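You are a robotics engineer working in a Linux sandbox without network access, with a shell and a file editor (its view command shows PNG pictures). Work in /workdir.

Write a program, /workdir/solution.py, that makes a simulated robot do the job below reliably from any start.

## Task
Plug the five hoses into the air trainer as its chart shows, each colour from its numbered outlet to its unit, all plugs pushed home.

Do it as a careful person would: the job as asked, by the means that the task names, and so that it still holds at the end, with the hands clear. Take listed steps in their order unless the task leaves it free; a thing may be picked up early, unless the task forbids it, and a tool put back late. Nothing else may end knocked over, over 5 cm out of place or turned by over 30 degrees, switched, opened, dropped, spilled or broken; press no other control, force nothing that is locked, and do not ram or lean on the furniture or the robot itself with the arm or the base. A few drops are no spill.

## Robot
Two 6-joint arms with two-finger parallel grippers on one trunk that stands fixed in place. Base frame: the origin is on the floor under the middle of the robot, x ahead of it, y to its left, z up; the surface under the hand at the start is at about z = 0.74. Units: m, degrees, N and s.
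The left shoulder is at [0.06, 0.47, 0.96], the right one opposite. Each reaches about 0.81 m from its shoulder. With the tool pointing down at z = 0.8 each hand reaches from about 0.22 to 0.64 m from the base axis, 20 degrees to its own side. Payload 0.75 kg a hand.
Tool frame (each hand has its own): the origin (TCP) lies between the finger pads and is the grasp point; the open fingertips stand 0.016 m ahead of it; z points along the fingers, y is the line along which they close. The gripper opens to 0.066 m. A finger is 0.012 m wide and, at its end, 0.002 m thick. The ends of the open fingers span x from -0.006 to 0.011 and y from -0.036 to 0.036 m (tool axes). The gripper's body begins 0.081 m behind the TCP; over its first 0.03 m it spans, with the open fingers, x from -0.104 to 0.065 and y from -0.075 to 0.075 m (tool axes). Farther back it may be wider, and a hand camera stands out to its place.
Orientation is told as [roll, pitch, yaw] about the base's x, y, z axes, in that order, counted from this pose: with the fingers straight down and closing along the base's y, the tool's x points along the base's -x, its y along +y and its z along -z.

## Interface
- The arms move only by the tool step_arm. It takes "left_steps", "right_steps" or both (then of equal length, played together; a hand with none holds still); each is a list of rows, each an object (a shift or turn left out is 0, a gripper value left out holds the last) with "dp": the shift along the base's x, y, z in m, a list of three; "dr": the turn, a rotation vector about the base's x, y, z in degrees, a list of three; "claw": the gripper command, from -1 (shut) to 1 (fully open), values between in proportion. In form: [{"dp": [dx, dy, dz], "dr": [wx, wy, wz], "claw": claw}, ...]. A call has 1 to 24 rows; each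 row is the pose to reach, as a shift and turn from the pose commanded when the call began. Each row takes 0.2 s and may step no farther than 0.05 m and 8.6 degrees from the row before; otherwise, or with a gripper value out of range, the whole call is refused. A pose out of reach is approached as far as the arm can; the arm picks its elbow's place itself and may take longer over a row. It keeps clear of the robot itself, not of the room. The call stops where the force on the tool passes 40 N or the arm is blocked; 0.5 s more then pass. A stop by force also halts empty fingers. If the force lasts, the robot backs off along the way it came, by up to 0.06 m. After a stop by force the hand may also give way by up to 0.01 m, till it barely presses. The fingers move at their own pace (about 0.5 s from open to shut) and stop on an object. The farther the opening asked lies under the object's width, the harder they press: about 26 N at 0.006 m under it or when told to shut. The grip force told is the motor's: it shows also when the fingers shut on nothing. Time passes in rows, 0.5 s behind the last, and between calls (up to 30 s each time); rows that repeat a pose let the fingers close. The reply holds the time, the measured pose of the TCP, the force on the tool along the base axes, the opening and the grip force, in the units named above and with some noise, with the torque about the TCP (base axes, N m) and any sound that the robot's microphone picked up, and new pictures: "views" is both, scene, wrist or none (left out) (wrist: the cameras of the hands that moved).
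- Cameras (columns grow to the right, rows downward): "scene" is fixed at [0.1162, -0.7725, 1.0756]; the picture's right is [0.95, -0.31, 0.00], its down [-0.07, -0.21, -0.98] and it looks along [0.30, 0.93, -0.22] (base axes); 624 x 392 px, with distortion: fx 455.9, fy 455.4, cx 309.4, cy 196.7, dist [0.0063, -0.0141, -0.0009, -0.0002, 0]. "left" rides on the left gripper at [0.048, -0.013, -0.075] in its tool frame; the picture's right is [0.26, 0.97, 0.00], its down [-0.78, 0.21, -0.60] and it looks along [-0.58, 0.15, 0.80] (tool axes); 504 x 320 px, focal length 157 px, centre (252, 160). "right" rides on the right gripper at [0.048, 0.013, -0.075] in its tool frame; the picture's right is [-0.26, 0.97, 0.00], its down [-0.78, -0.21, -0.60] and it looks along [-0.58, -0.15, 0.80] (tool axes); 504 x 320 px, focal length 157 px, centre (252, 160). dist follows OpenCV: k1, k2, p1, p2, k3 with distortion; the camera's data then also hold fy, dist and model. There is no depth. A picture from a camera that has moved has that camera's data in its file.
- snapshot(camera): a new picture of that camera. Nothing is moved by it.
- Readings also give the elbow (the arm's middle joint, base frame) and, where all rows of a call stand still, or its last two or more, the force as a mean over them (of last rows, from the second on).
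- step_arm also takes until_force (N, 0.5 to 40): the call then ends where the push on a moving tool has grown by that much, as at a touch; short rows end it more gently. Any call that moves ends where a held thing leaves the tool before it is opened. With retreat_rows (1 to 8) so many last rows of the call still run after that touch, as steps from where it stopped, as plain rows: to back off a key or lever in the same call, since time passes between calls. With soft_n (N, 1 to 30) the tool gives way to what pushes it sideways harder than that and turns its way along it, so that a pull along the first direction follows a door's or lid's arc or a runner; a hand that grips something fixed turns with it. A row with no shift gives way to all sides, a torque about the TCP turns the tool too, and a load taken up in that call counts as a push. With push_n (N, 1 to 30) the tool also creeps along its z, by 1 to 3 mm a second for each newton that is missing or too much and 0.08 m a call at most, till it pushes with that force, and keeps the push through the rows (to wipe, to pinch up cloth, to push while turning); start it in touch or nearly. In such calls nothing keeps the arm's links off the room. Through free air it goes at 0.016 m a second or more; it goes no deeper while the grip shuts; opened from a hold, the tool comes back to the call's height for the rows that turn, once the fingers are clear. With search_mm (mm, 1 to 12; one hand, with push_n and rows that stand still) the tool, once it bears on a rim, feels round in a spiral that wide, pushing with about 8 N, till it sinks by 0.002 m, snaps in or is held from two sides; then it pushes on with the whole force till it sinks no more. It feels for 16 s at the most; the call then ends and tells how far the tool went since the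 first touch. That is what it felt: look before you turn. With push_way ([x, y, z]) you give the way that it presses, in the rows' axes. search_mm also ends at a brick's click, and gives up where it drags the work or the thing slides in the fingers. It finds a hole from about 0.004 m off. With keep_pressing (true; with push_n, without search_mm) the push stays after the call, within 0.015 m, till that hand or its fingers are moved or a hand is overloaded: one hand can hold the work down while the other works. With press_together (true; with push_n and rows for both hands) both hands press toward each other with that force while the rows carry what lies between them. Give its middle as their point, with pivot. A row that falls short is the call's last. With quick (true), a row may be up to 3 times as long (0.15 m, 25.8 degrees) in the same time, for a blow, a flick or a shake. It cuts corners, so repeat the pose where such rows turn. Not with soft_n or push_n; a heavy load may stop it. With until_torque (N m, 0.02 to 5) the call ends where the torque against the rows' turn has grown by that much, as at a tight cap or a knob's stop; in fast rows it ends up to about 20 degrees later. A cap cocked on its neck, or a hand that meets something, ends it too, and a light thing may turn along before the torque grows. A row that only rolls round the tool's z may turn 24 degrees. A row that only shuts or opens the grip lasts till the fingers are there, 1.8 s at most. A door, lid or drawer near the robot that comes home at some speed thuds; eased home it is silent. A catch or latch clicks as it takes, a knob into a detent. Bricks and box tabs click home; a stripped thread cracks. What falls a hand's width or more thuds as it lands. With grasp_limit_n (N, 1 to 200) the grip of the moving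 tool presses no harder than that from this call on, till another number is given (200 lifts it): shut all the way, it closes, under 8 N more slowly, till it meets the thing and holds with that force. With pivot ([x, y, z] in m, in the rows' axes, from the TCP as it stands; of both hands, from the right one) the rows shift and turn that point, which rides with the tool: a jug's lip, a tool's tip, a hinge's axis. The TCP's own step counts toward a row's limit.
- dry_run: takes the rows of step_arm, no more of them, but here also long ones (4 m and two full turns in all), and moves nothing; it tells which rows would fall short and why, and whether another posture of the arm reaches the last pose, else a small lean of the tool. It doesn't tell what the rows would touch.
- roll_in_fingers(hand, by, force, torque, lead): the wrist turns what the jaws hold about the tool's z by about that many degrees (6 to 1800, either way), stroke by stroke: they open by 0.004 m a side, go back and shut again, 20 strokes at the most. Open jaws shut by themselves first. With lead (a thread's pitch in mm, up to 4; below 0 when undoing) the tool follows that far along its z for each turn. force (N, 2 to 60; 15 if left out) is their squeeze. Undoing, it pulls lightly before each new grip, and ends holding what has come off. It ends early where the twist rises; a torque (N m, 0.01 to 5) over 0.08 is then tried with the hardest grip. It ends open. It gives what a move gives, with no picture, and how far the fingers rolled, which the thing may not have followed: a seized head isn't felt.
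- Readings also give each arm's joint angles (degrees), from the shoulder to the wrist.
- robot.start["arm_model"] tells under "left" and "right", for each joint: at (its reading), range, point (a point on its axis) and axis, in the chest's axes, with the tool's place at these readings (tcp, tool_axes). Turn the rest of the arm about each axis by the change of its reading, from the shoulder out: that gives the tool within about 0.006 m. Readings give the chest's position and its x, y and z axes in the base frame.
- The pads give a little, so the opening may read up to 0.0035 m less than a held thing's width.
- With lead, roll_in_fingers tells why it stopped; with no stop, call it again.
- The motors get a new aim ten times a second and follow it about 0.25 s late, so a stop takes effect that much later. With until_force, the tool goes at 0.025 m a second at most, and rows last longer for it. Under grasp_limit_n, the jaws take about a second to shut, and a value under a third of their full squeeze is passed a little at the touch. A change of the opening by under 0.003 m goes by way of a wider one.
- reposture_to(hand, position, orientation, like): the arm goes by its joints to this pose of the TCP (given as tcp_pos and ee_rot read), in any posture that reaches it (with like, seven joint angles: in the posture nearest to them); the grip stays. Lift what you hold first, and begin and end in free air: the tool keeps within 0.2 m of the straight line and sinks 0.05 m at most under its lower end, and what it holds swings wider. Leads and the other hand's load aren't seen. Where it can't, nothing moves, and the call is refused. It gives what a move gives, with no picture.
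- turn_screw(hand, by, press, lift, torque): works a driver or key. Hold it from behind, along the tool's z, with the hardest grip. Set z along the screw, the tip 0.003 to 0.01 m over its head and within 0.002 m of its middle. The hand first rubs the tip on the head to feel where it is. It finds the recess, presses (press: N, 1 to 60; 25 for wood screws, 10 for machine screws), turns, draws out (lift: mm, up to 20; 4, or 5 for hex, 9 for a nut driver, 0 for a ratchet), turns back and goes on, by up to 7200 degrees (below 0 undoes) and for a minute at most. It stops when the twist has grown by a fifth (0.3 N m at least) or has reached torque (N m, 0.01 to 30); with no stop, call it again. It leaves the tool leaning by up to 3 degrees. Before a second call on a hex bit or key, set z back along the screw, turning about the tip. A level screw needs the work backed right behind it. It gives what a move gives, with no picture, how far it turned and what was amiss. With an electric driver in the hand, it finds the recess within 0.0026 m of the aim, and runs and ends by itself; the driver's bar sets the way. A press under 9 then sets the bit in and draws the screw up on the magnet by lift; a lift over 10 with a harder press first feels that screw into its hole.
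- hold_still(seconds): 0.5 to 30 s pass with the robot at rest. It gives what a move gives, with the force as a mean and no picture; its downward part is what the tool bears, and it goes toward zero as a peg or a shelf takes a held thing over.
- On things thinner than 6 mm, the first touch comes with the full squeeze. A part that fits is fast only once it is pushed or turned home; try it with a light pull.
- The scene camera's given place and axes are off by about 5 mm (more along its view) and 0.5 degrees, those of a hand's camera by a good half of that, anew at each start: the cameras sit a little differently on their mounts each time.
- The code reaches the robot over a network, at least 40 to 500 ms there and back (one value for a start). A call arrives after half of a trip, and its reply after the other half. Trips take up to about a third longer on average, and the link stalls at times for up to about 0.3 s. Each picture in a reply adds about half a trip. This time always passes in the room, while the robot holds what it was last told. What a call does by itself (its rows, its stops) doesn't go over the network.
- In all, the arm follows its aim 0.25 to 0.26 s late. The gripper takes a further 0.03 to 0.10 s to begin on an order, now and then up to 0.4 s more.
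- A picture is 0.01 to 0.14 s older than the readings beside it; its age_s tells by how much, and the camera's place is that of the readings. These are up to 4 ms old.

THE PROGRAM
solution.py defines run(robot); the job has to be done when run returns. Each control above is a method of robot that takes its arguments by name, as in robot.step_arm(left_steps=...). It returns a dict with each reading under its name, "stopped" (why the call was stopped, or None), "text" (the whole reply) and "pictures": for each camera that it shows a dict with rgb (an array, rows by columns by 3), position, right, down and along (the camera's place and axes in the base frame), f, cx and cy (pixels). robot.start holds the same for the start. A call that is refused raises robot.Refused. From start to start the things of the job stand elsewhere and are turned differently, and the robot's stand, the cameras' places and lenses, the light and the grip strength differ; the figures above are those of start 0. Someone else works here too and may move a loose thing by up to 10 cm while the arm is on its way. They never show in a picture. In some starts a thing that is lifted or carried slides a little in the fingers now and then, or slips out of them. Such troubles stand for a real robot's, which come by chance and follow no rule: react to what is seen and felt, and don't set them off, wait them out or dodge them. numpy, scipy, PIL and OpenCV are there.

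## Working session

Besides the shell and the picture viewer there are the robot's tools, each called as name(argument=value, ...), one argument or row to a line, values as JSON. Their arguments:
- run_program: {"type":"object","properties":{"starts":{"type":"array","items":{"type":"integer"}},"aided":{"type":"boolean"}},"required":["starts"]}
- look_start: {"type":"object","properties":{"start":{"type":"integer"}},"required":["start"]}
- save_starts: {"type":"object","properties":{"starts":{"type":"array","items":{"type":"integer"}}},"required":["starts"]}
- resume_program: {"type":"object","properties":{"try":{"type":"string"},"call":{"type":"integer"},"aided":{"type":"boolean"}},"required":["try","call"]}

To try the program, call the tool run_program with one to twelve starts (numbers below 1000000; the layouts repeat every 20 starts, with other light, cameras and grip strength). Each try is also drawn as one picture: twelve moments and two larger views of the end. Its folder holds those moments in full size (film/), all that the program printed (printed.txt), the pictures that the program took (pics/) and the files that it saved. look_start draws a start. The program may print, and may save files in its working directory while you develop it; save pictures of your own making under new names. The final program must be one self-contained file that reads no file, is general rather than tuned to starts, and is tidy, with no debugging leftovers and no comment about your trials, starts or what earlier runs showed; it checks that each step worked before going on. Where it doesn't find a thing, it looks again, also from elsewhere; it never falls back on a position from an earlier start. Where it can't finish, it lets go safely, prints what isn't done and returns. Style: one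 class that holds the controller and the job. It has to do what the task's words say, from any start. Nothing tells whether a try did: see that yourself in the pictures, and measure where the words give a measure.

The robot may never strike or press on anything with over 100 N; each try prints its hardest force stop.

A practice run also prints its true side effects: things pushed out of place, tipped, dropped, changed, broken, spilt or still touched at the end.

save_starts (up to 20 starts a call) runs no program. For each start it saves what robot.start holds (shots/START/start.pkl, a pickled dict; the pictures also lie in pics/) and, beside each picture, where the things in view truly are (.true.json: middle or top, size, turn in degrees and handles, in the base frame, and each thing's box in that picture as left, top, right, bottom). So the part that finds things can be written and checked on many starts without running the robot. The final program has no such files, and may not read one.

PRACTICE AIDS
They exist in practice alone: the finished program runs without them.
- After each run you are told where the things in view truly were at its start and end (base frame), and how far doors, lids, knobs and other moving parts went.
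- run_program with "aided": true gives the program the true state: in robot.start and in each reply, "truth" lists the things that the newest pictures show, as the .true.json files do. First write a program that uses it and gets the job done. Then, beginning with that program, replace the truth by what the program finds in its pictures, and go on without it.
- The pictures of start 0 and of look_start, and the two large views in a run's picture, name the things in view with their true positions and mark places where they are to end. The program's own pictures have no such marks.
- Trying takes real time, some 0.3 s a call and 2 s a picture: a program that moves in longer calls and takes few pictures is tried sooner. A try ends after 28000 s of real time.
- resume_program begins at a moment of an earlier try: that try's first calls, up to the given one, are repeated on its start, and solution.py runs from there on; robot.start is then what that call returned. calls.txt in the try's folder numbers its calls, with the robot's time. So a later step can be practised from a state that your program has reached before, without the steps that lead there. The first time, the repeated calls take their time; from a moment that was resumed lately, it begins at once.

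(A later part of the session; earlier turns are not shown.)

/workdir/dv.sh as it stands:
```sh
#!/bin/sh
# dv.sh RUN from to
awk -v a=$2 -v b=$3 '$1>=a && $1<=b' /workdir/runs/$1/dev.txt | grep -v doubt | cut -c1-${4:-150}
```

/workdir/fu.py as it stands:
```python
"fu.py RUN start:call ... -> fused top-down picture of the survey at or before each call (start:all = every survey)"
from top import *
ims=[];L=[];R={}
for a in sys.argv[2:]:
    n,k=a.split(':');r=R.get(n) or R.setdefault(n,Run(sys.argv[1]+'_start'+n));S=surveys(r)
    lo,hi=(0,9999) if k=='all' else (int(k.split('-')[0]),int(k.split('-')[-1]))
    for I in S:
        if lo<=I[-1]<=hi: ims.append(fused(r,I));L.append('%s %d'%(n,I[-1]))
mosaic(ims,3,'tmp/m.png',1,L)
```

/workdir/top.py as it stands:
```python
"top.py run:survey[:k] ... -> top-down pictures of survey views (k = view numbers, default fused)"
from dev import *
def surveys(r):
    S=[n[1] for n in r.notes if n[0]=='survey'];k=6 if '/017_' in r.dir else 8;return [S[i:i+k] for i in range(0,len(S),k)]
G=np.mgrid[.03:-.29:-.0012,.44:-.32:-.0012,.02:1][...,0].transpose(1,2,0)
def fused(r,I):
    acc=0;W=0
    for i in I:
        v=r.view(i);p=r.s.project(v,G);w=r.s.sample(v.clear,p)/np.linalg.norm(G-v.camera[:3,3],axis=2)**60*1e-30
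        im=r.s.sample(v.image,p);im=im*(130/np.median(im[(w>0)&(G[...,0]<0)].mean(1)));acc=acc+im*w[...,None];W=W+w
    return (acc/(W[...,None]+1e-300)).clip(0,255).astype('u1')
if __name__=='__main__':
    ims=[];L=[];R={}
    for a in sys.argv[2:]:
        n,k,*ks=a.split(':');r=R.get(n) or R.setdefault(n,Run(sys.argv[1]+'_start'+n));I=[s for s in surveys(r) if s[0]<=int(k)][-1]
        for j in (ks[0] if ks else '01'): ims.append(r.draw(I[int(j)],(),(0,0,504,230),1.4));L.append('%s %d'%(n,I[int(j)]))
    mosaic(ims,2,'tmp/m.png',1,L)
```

```bash
cd /workdir; cp -r src src_v5; cat sm.sh; sh sm.sh 021 | cut -c1-900
```

```text
#!/bin/sh
# sm.sh RUN : one-line story per try
for d in /workdir/runs/$1*; do echo "$(basename $d): $(grep -E 'TAKE|TROUBLE|PUSH AGAIN|EMPTY|seek|Error|heard|not located| lay ' $d/dev.txt | sed -E 's/^([0-9]+) TAKE (\w+) ([0-9]) ([0-9]) .*/\2\3/; s/^([0-9]+) TAKE (\w+) ([0-9]) (\w+) .*/\1:\2\3-\4/; s/^[0-9]+ lay .*/lay/; s/(0\.0[0-9]{3})[0-9]+/\1/' | tr '\n' ';')"; done
021_start20: black9;black7;blue2;blue6;yellow8;lay;329 seat 8 yellow EMPTY 0.00;yellow8;yellow4;green0;green3;red5;619 seek red [-0.14  0.11  0.  ];619:red1-tug;651:red1-tug;690 seek red [-0.13  0.1   0.  ];690:red1-tug;728 seek red [-0.15  0.1   0.  ];728:red1-tug;768 seek red [-0.14  0.1   0.  ];768:red1-tug;red1;803 not located;
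021_start21: black7;111 seek black [-0.07 -0.06  0.  ];black9;123 TROUBLE the fingers stand 0.0000 m apart and have no proper hold;black9;153 TROUBLE the fingers stand 0.0000 m apart and have no proper hold;black9;208 seat 9 black EMPTY 0.09;224:black9-tug;black9;259 not located;yellow8;yellow4;blue6;blue2;green3;green0;red5;red1;713 PUSH AGAIN 7 0.0130;
021_start22: black9;black7;142 PUSH AGAIN 7 0.0128;blue6;blue2;283 seek yellow [-0.12 -0.02  0.  ];yellow8;348 seek yellow [-0.11 -0.04  0.  ];yellow4;401:green3-tug;435:green0-tug;467:green3-tug;505:green0-None;508 TROUBLE the green plug isn't where it was seen;red5;red1;641 seek green [-0.2   0.11  0.  ];641:green0-tug;green0;677 not located;687 TROUBLE the fingers stand 0.0118 m apart and have no proper hold;707:green0-None;lay;722 TROUBLE the right hand was stopped: stopped in row 8 (right hand): the arm was blocked; the commanded pose is now the measured one;
021_start23: black7;black9;yellow8;209 seek yellow [-0.13 -0.04  0.  ];209:yellow4-tug;248 seek yellow [-0.15 -0.03  0.  ];yellow4;blue6;blue2;green3;green0;503:red5-tug;534:red5-tug;547 TROUBLE the fingers stand 0.0000 m apart and have no proper hold;567:red5-tug;599:red5-tug;609 TROUBLE the fingers stand 0.0000 m apart and have no proper hold;628:red5-tug;631 not located;639 TROUBLE the fingers stand 0.0000 m apart and have no proper hold;658:red5-tug;661 not located;669 TROUBLE the fingers stand 0.0000 m apart and have no proper hold;689:red5-tug;692 not located;700 TROUBLE the fingers stand 0.0000 m apart and have no proper hold;720:red5-tug;732 TROUBLE something lies under the fingertips;red1;    self.log("TAKE", grip.plug.colour, grip.plug.socket, getattr(grip, "socket", "tug"), grip.arm.name);    if r.takes[-9:].count(r.takes[-1]) == 9: raise KeyError('dev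 stop');KeyError: 'dev st
021_start24: black9;black7;137 PUSH AGAIN 7 0.0128;yellow8;yellow4;green3;green0;red5;red1;484:blue2-tug;518:blue2-tug;558 seek blue [-0.07  0.    0.  ];blue2;lay;604 seek blue [-0.07 -0.02  0.  ];blue2;blue6;
021_start27: black9;black7;134 PUSH AGAIN 7 0.0127;yellow8;yellow4;lay;yellow4;lay;yellow4;blue6;blue2;green3;500 PUSH AGAIN 3 0.0083;green0;586:red5-tug;616:red5-None;lay;red5;red1;lay;red1;
021_start31: black9;black7;yellow8;yellow4;blue6;blue2;350:green0-tug;380:green0-None;lay;416:green0-None;lay;green0;green3;red5;red1;
021_start33: yellow8;yellow4;black9;165 not located;217 not located;222 seek black [-0.2 -0.3  0. ];222:black7-tug;black7;green3;green0;426 seek blue [-0.07  0.01  0.  ];426:blue6-tug;466 seek blue [-0.2  -0.26  0.  ];blue6;526 seek blue [-0.2  -0.05  0.  ];526:blue2-tug;blue2;lay;blue2;red5;red1;745 PUSH AGAIN 0 0.0125;
021_start37: black9;62 TROUBLE the right hand was stopped: stopped in row 5 (right hand): the held thing left the tool; the commanded pose is now the measured one;yellow8;yellow4;green3;green0;black7;black9;lay;black9;blue6;blue2;red5;red1;
021_start38: black9;black7;133 PUSH AGAIN 7 0.0130;yellow8;yellow4;blue6;306 PUSH AGAIN 6 0.0130;blue2;green3;green0;516:red5-tug;548:red5-tug;580:red5-None;583 not located;lay;red5;677 seek red [-0.03 -0.03  0.  ];677:red1-tug;694 ['heard: pop'];red1;lay;750 seat 1 red EMPTY 0.02;761 seat 5 red EMPTY 0.01;red5;789 not located;lay;824:red1-None;red5;875 TROUBLE the red plug isn't where it was seen;red5;905 TROUBLE something lies under the fingertips;red5;966 seat 5 red EMPTY 0.24;red5;985 TROUBLE the red plug isn't where it was seen;red5;1004 TROUBLE the red plug isn't where it was seen;red5;1023 TROUBLE the red plug isn't where it was seen;red5;1043 TROUBLE the red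 plug isn't where it was seen;red5;1104 PUSH AGAIN 2 0.0130;
```

```bash
cd /workdir && sh dv.sh 021_start22 385 780 230 | grep -v -E "push|seat|  at " | head -90
```

```text
401 survey {9: 'black', 7: 'black', 6: 'blue', 2: 'blue', 8: 'yellow', 4: 'yellow'} 4
401   green 0 (-175.6 137.6 7.6 h113 p-0) score 0.61 drawback 0.0 snag 32 left t-20 o0.021 sNone cost 9.7
401   tug green left at [-160.42   73.76   31.09] by [-92.39 -38.27 -57.  ] cost 11.7
401   green 3 (-217.2 146.3 9.0 h150 p9) score 0.95 drawback 4.0 snag 16 left t26 o0.030 s3 cost 0.3
401   tug green right at [-167.18   -7.51   38.42] by [ -0. -40.   0.] cost 8.0
401 TAKE green 3 tug right
404   grip 0 0.02 [-0.   -0.04  0.    0.    0.    0.  ] cost 7.9 [-165.96  -13.55   38.19]
413   closed 0.0052
435 survey {9: 'black', 7: 'black', 6: 'blue', 2: 'blue', 8: 'yellow', 4: 'yellow'} 4
435   green 0 (-179.1 99.7 8.0 h113 p-3) score 0.64 drawback 0.0 snag 36 left t-5 o0.021 sNone cost 7.8
435   tug green right at [-169.6    10.82   33.32] by [-49.5  49.5 -57. ] cost 12.1
435   green 3 (-219.7 107.0 9.6 h151 p12) score 0.93 drawback 4.8 snag 13 left t20 o0.030 s3 cost 0.4
435   tug green right at [-172.28  -47.49   50.79] by [-28.28 -28.28 -28.5 ] cost 8.0
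435 TAKE green 0 tug right
438   grip 0 0.02 [-0.02  0.04  0.   -0.   -0.   -0.5 ] cost 6.9 [-167.75  -50.14   54.28]
445   closed 0.0052
467 survey {9: 'black', 7: 'black', 6: 'blue', 2: 'blue', 8: 'yellow', 4: 'yellow'} 4
467   green 0 (-204.9 135.1 9.3 h149 p10) score 0.84 drawback 0.0 snag 37 left t20 o0.030 sNone cost 4.9
467   tug green right at [-177.19   38.65   23.55] by [-15.31 -36.96   0.  ] cost 13.2
467   green 3 (-175.3 138.6 7.9 h107 p-3) score 0.56 drawback 4.0 snag 12 right t26 o0.021 s3 cost 3.9
467   tug green right at [-154.55  -13.22   23.2 ] by [-28.28  28.28 -57.  ] cost 7.0
467 TAKE green 3 tug right
470   grip 0 0.02 [-0.09 -0.04  0.   -0.   -0.   -1.  ] cost 12.1 [-167.67   66.39   23.43]
480   closed 0.005
505 survey {9: 'black', 7: 'black', 6: 'blue', 2: 'blue', 8: 'yellow', 4: 'yellow'} 4
505   green 0 (-74.1 150.3 11.0 h85 p9) score 0.40 drawback 0.0 snag 0 left t-20 o0.025 sNone cost 8.8
505   tug green right at [-174.85   18.78   15.85] by [-70.    0.   28.5] cost 7.9
505 TAKE green 0 None left
508 TROUBLE the green plug isn't where it was seen
527 survey {9: 'black', 7: 'black', 6: 'blue', 2: 'blue', 8: 'yellow', 4: 'yellow'} 4
527   red 5 (-92.9 333.2 9.7 h73 p-4) score 0.78 drawback 2.5 snag 0 left t20 o0.030 s5 cost 0.7
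527 TAKE red 5 5 left
530 again (-92.1 333.5 9.6 h78 p2) 0.84
530 refined (-93.1 333.3 7.1 h78 p-0) true(-93.4 334.0 8.0 h76 p0)
530   grip 20 0.03 5 cost 1.1 [-95.45 329.44  19.53]
536   closed 0.0135
543 hold 0.0134 (-37.5 -1.8 48.2 h0 p0) (-37.0 -1.9 47.9 h-1 p-2) true(-37.0 -2.0 48.1 h0 p0)
550   aimed -24 [-1.41  0.32 -0.48] [-3.5  4.   0.8]
581 survey {9: 'black', 7: 'black', 6: 'blue', 2: 'blue', 8: 'yellow', 4: 'yellow', 5: 'red'} 3
581   red 1 (-139.6 110.7 8.3 h50 p-2) score 0.72 drawback -12.0 snag 0 left t33 o0.030 s1 cost 0.3
581 TAKE red 1 1 left
585 again (-138.8 111.4 8.9 h54 p-2) 0.84
585 refined (-140.6 110.1 7.5 h52 p1) true(-140.2 110.4 8.0 h52 p0)
585   grip 33 0.03 1 cost 0.5 [-144.91  104.59   18.94]
590   closed 0.0135
597 hold 0.0135 (-37.7 228.1 47.4 h0 p-0) (-37.3 228.2 47.2 h0 p-2) true(-38.0 228.0 47.1 h1 p-2)
604   aimed 0 [-2.14 -0.73 -0.43] [0.2 0.5 0. ]
634 survey {9: 'black', 7: 'black', 6: 'blue', 2: 'blue', 8: 'yellow', 4: 'yellow', 5: 'red', 1: 'red'} 2
634   tug green left at [-213.65   73.1    19.26] by [-15.31 -36.96 -57.  ] cost 10.2
634   green 3 (-234.7 26.4 9.5 h-84 p6) score 0.75 drawback 15.3 snag 25 left t20 o0.021 s3 cost 1.7
641 seek green [-0.2   0.11  0.  ]
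641   tug green left at [-211.66   79.3    16.67] by [  0.  40. -57.] cost 10.2
641   green 3 (-235.1 26.1 10.8 h-84 p12) score 0.76 drawback 15.4 snag 25 left t20 o0.021 s3 cost 2.0
641 TAKE green 0 tug left
644   grip 0 0.02 [ 0.    0.04  0.   -0.   -0.   -1.  ] cost 10.3 [-212.67   76.16   17.16]
650   closed 0.005
673 survey {9: 'black', 7: 'black', 6: 'blue', 2: 'blue', 8: 'yellow', 4: 'yellow', 5: 'red', 1: 'red'} 2
673   green 0 (-258.8 96.5 9.6 h-127 p-4) score 0.73 drawback 0.0 snag 0 left t33 o0.030 s0 cost 0.3
673 TAKE green 0 0 left
677 not located
677 again (-259.4 95.1 10.2 h-129 p15) 0.97
677 refined (-258.6 96.2 9.1 h-134 p12) true(-258.7 95.4 9.6 h52 p12)
677   grip 33 0.03 0 cost 13.0 [-253.07  102.09   18.24]
687   closed 0.0118
687 TROUBLE the fingers stand 0.0118 m apart and have no proper hold
707 survey {9: 'black', 7: 'black', 6: 'blue', 2: 'blue', 8: 'yellow', 4: 'yellow', 5: 'red', 1: 'red'} 2
707   green 0 (-86.2 68.7 11.8 h43 p8) score 0.49 drawback 0.0 snag 4 right t10 o0.030 sNone cost 4.6
707   tug green right at [-166.38   38.35   15.12] by [-92.39 -38.27 -57.  ] cost 7.6
707   green 3 (-261.9 94.7 10.2 h-103 p-12) score 0.47 drawback 9.2 snag 48 left t20 o0.030 s3 cost 12.0
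707 TAKE green 0 None right
710 again (-86.8 68.4 12.1 h43 p-4) 0.68
710 refined (-86.2 68.6 8.5 h47 p-4) true(-86.3 69.5 8.1 h221 p0)
710   grip 20 0.03 None cost 4.5 [-88.74  65.83  19.75]
716   closed 0.0135
720 lay (-180.0 92.2 7.5 h-1 p0) 0
722 TROUBLE the right hand was stopped: stopped in row 8 (right hand): the arm was blocked; the commanded pose is now the measured one
743 survey {9: 'black', 7: 'black', 6: 'blue', 2: 'blue', 8: 'yellow', 4: 'yellow', 5: 'red', 1: 'red'} 0
759 survey {9: 'black', 7: 'black', 6: 'blue', 2: 'blue', 8: 'yellow', 4: 'yellow', 5: 'red', 1: 'red'} 0
775 survey {9: 'black', 7: 'black', 6: 'blue', 2: 'blue', 8: 'yellow', 4: 'yellow', 5: 'red', 1: 'red'} 0
```

```bash
cd /workdir && python fu.py 021 22:all
```

```text
(no output)
```

View /workdir/tmp/m.png

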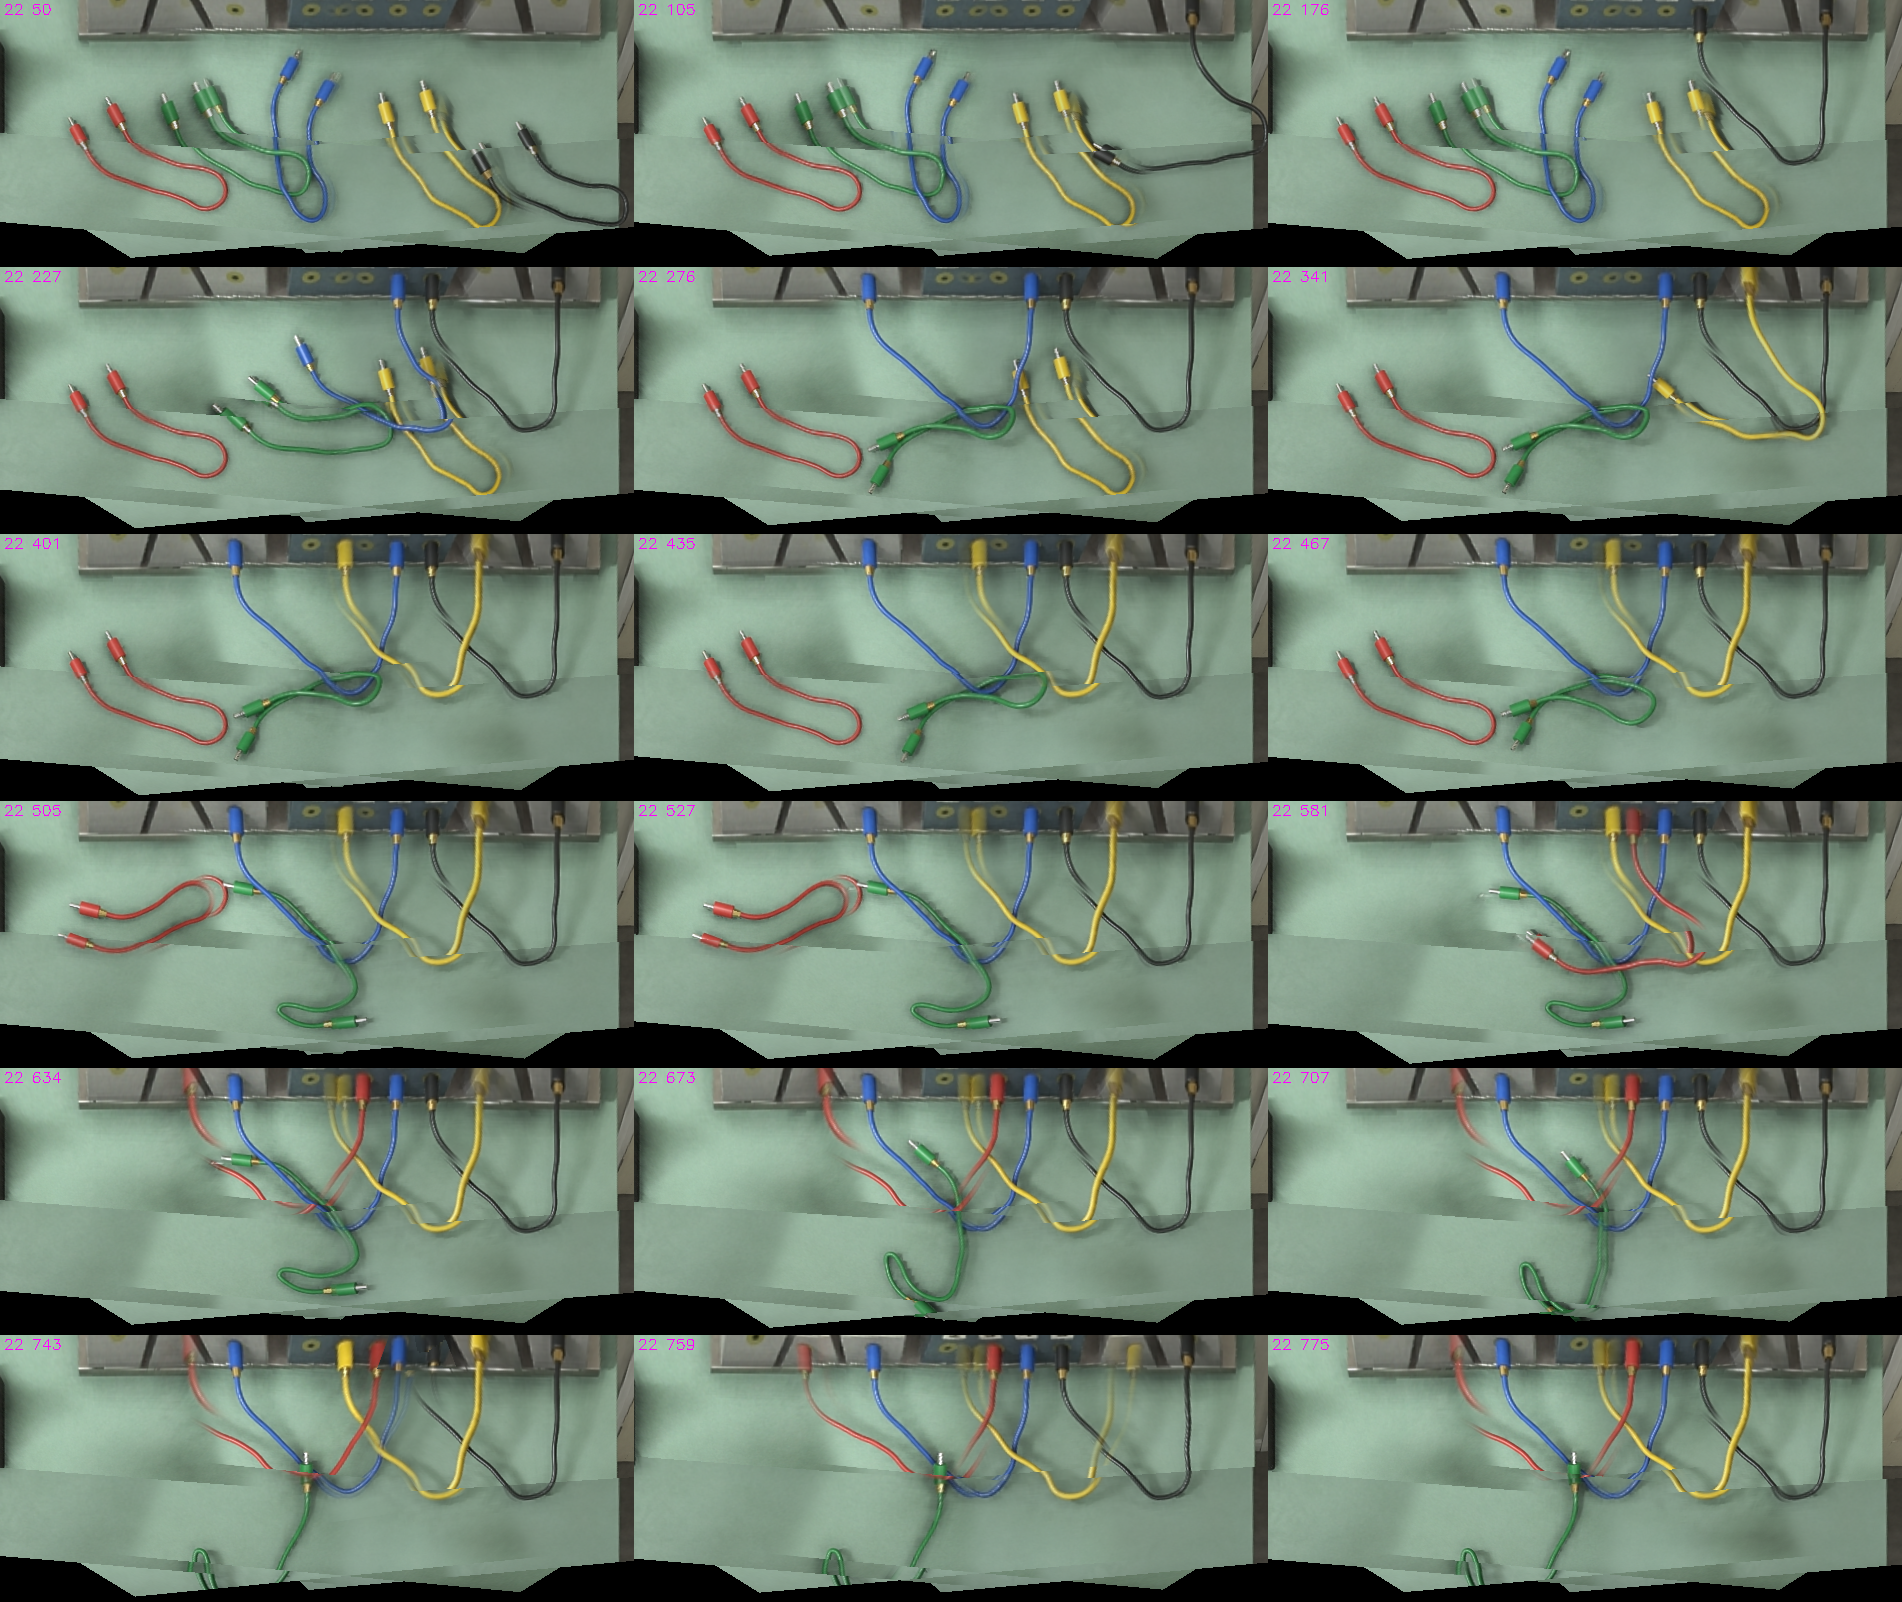

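```bash
cd /workdir && sh dv.sh 021_start23 500 780 200 | grep -v -E "push|seat" | head -90; python fu.py 021 23:0-60 23:380-760 38:0-60 38:440-830
```

```text
503 survey {7: 'black', 9: 'black', 8: 'yellow', 4: 'yellow', 6: 'blue', 2: 'blue', 3: 'green', 0: 'green'} 2
503   red 5 (-146.6 269.1 7.5 h-7 p-0) score 0.80 drawback 0.0 snag 0 left t20 o0.030 sNone cost 4.2
503   tug red left at [-183.49  270.56   16.67] by [-40.   0.   0.] cost 3.8
503 TAKE red 5 tug left
506   grip 0 0.02 [-0.04  0.    0.    0.    0.    0.  ] cost 4.0 [-178.76  270.94   16.3 ]
511   at [ 0.22 -0.88  0.74] [-1.   1.1  1.7]
511   at [ 0.22 -0.88  0.74] [-1.   1.1  1.7]
512   closed 0.005
534 survey {7: 'black', 9: 'black', 8: 'yellow', 4: 'yellow', 6: 'blue', 2: 'blue', 3: 'green', 0: 'green'} 2
534   red 5 (-183.8 267.5 7.6 h-10 p1) score 0.84 drawback 0.0 snag 0 left t33 o0.030 sNone cost 4.3
534   tug red left at [-217.44  270.75   16.3 ] by [-36.96 -15.31   0.  ] cost 4.1
534 TAKE red 5 tug left
537   grip 0 0.02 [ 0.02 -0.04  0.    0.    0.    0.  ] cost 5.2 [-278.64  246.12   45.02]
544   at [ 0.84 -0.12 -1.89] [-0.6  1.3  1.7]
546   at [ 0.55 -1.5   0.7 ] [-1.9  2.5  1. ]
547   closed 0.0
547 TROUBLE the fingers stand 0.0000 m apart and have no proper hold
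567 survey {7: 'black', 9: 'black', 8: 'yellow', 4: 'yellow', 6: 'blue', 2: 'blue', 3: 'green', 0: 'green'} 2
567   red 5 (-185.1 267.9 7.5 h-10 p0) score 0.84 drawback 0.0 snag 0 left t20 o0.030 sNone cost 4.3
567   tug red left at [-221.76  270.31   16.67] by [-28.28 -28.28   0.  ] cost 4.0
567 TAKE red 5 tug left
570   grip 0 0.02 [-0.04 -0.02  0.    0.    0.    0.  ] cost 4.0 [-224.59  271.53   16.3 ]
576   at [-0.39  0.11 -0.45] [ 2.  -1.3  1.5]
576   at [-0.39  0.11 -0.45] [ 2.  -1.3  1.5]
577   closed 0.005
599 survey {7: 'black', 9: 'black', 8: 'yellow', 4: 'yellow', 6: 'blue', 2: 'blue', 3: 'green', 0: 'green'} 2
599   red 5 (-220.0 252.7 7.7 h-15 p1) score 0.83 drawback 8.0 snag 0 left t20 o0.030 sNone cost 16.1
599   tug red left at [-262.68  306.31   16.3 ] by [ 15.31 -36.96   0.  ] cost 4.8
599   red 1 (-199.6 297.2 7.4 h-8 p0) score 0.76 drawback 13.0 snag 0 left t33 o0.030 s1 cost 12.0
599 TAKE red 5 tug left
602   grip 0 0.02 [ 0.02 -0.04  0.    0.    0.    0.  ] cost 5.2 [-270.4   262.63   37.71]
608   at [ 0.52 -0.37 -0.48] [ 2.4 -2.8 -2.2]
608   at [ 0.52 -0.37 -0.48] [ 2.4 -2.8 -2.2]
609   closed 0.0
609 TROUBLE the fingers stand 0.0000 m apart and have no proper hold
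628 survey {7: 'black', 9: 'black', 8: 'yellow', 4: 'yellow', 6: 'blue', 2: 'blue', 3: 'green', 0: 'green'} 2
628   red 5 (-219.9 252.4 7.9 h-16 p2) score 0.83 drawback 0.0 snag 0 left t10 o0.030 sNone cost 16.1
628   tug red left at [-215.58  252.17   16.67] by [ -0. -40.   0.] cost 4.7
628 TAKE red 5 tug left
631 not located
631   grip 0 0.02 [-0.   -0.04  0.    0.    0.    0.  ] cost 5.6 [-255.88  271.83   54.17]
638   at [ 1.2 -0.1  0.8] [-0.6  1.  -0.4]
638   at [ 1.2 -0.1  0.8] [-0.6  1.  -0.4]
639   closed 0.0
639 TROUBLE the fingers stand 0.0000 m apart and have no proper hold
658 survey {7: 'black', 9: 'black', 8: 'yellow', 4: 'yellow', 6: 'blue', 2: 'blue', 3: 'green', 0: 'green'} 2
658   red 5 (-220.5 252.7 7.8 h-16 p3) score 0.83 drawback 0.0 snag 0 left t10 o0.030 sNone cost 13.8
658   tug red left at [-208.85  256.28   16.67] by [ 15.31 -36.96   0.  ] cost 5.2
658 TAKE red 5 tug left
661 not located
661   grip 0 0.02 [ 0.02 -0.04  0.    0.    0.    0.  ] cost 5.2 [-226.86  242.     48.61]
668   at [ 0.21 -0.15 -0.17] [-2.4  2.4  1.3]
668   at [ 0.21 -0.15 -0.17] [-2.4  2.4  1.3]
669   closed 0.0
669 TROUBLE the fingers stand 0.0000 m apart and have no proper hold
689 survey {7: 'black', 9: 'black', 8: 'yellow', 4: 'yellow', 6: 'blue', 2: 'blue', 3: 'green', 0: 'green'} 2
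689   red 5 (-220.0 252.3 7.7 h-15 p1) score 0.83 drawback 0.0 snag 0 left t10 o0.030 sNone cost 16.1
689   tug red left at [-213.39  253.52   16.67] by [ -0. -40.   0.] cost 4.7
689 TAKE red 5 tug left
692 not located
692   grip 0 0.02 [ 0.02 -0.04  0.    0.    0.    0.  ] cost 5.4 [-230.86  246.56   32.54]
699   at [ 1.77  0.27 -0.08] [-1.8  1.4  1.4]
699   at [ 1.77  0.27 -0.08] [-1.8  1.4  1.4]
700   closed 0.0
700 TROUBLE the fingers stand 0.0000 m apart and have no proper hold
720 survey {7: 'black', 9: 'black', 8: 'yellow', 4: 'yellow', 6: 'blue', 2: 'blue', 3: 'green', 0: 'green'} 2
720   red 5 (-219.6 252.4 7.9 h-14 p2) score 0.84 drawback 0.0 snag 0 left t10 o0.030 sNone cost 14.3
720   tug red left at [-209.    252.95   16.67] by [ -0. -40.   0.] cost 5.0
720 TAKE red 5 tug left
723   grip 0 0.02 [-0.   -0.04  0.    0.    0.    0.  ] cost 5.5 [-213.84  254.15   17.97]
731   at [ 1.23 -3.58  8.9 ] [-5.7  7.1 31.1]
732   at [ 1.87 -4.47  9.18] [-4.87  6.14 28.25]
732 TROUBLE something lies under the fingertips
751 survey {7: 'black', 9: 'black', 8: 'yellow', 4: 'yellow', 6: 'blue', 2: 'blue', 3: 'green', 0: 'green'} 2
751   red 5 (-220.2 250.0 7.8 h-10 p1) score 0.82 drawback 8.0 snag 0 left t20 o0.030 sNone cost 4.2
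751   red 1 (-200.8 296.6 7.5 h-9 p-0) score 0.76 drawback 9.0 snag 0 left t33 o0.030 s1 cost 0.4
751 TAKE red 1 1 left
```

View /workdir/tmp/m.png

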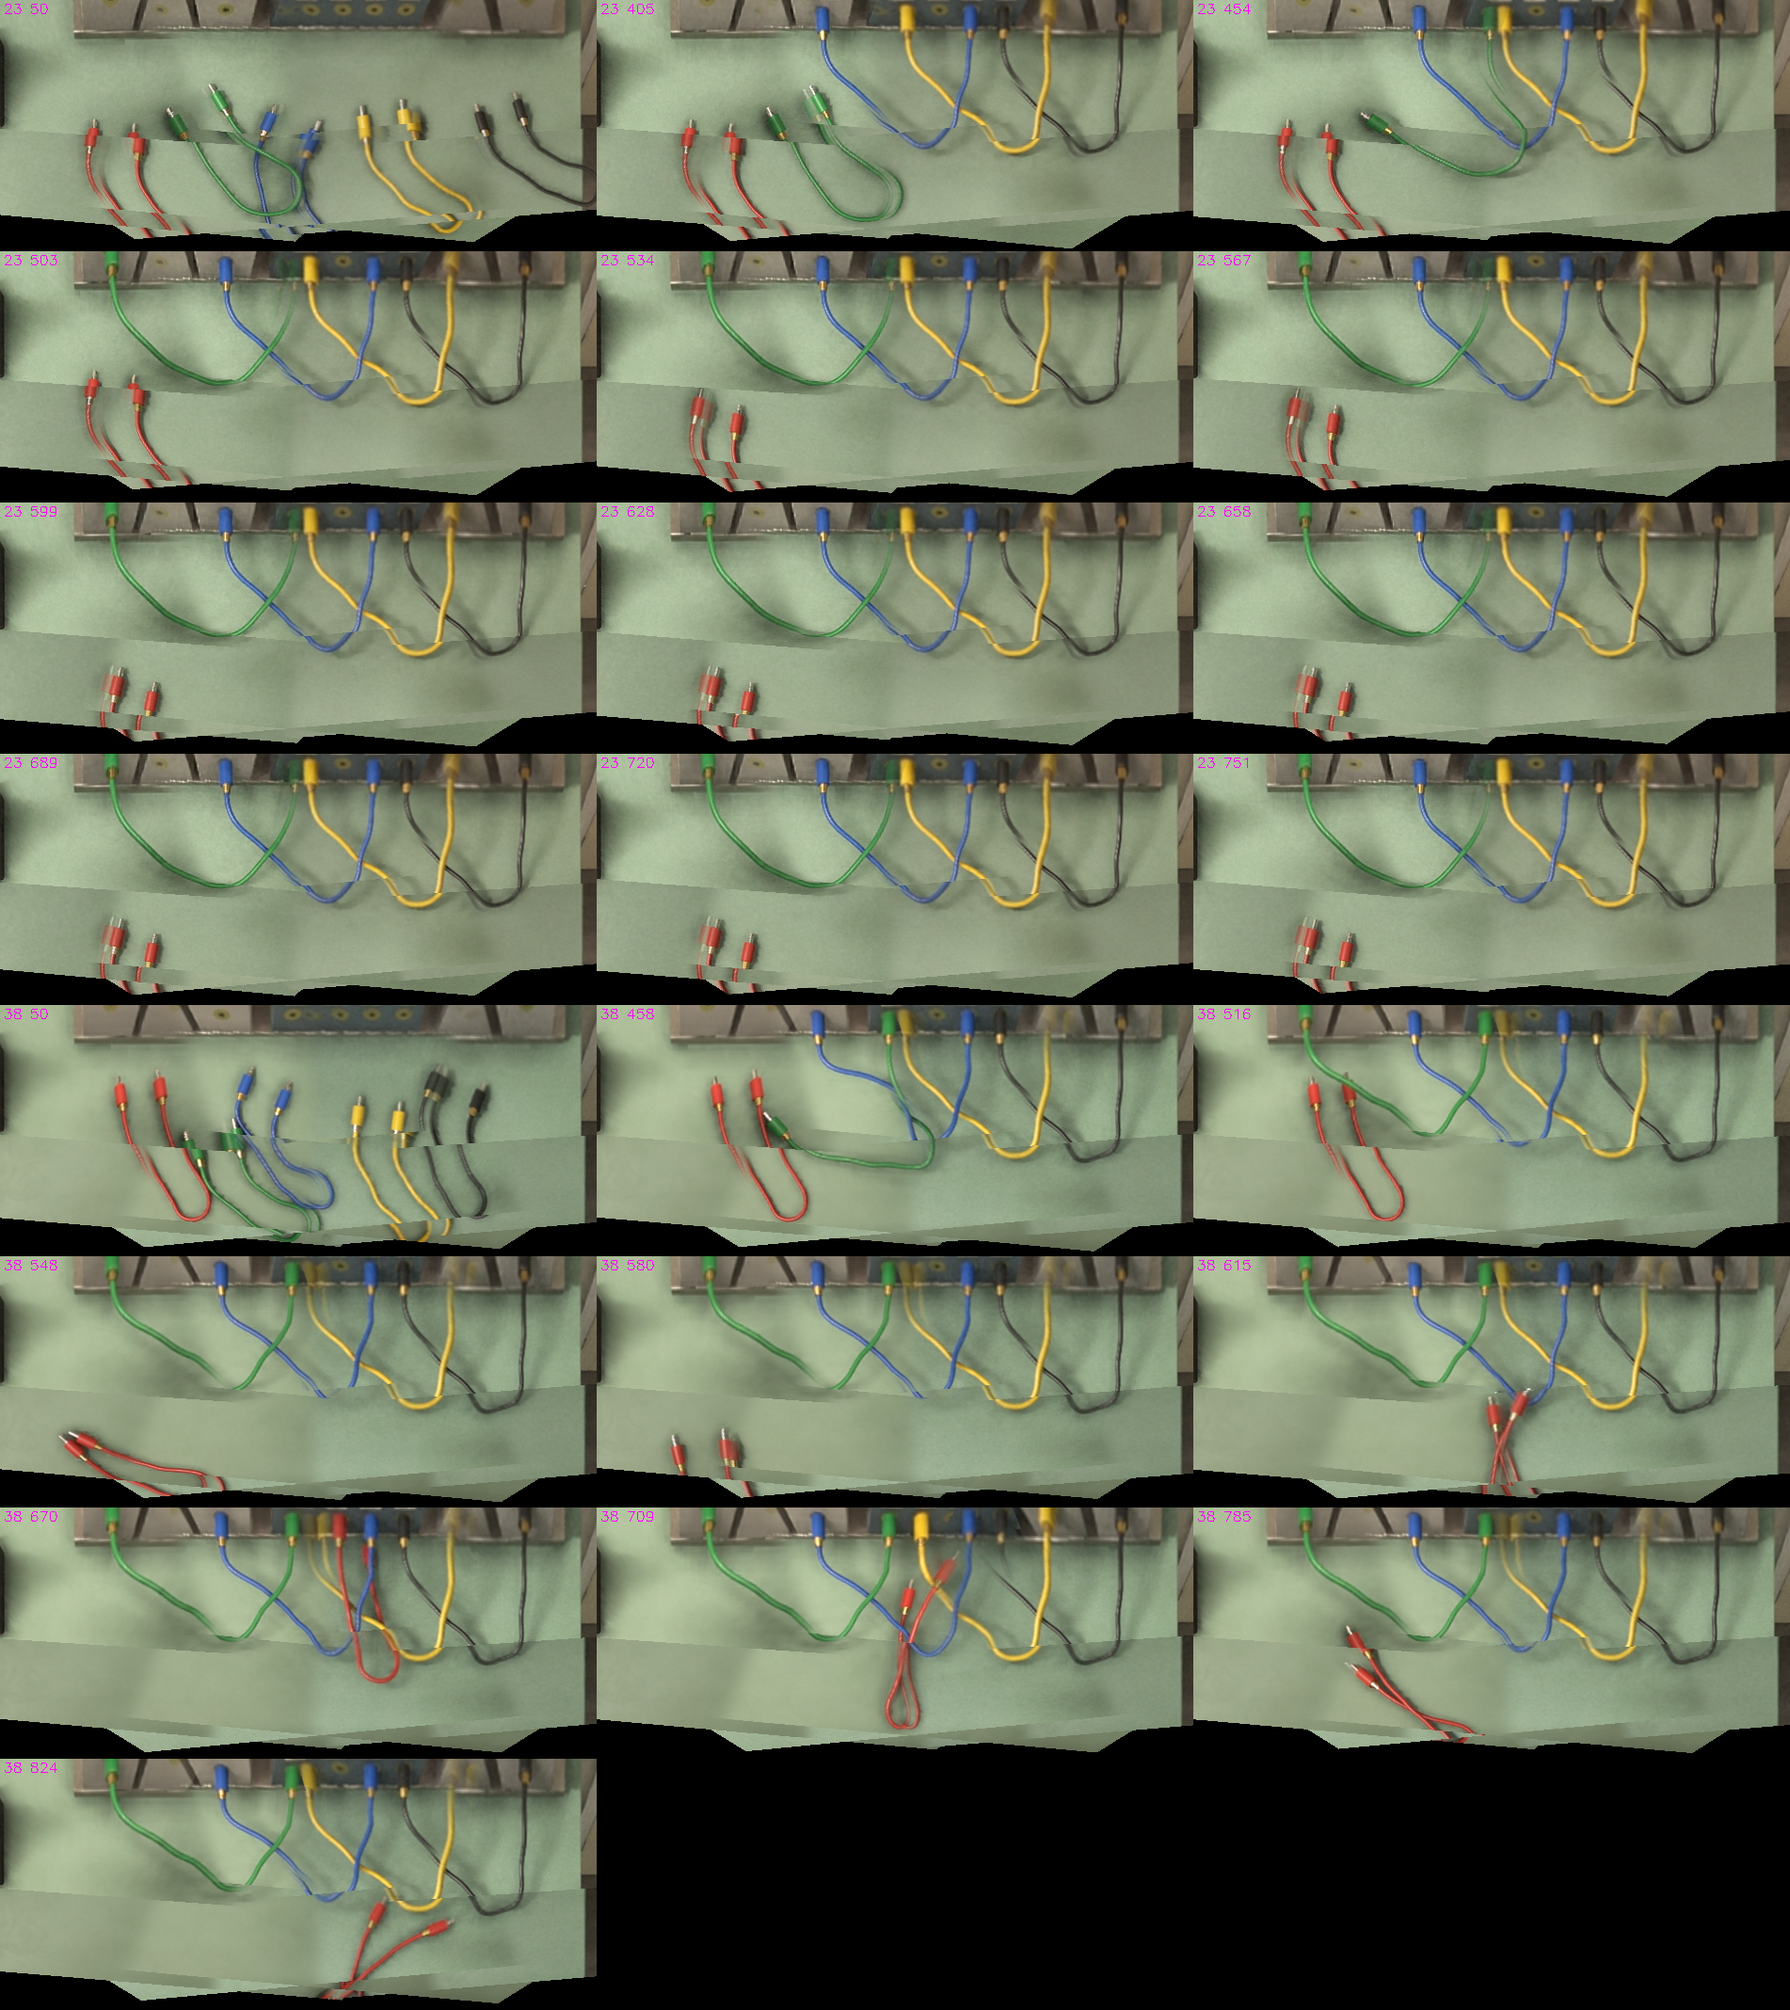

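```bash
cd /workdir && python fu.py 021 20:0-60 20:170-400 20:550-830 27:0-60 27:170-340 27:580-760
```

```text
(no output)
```

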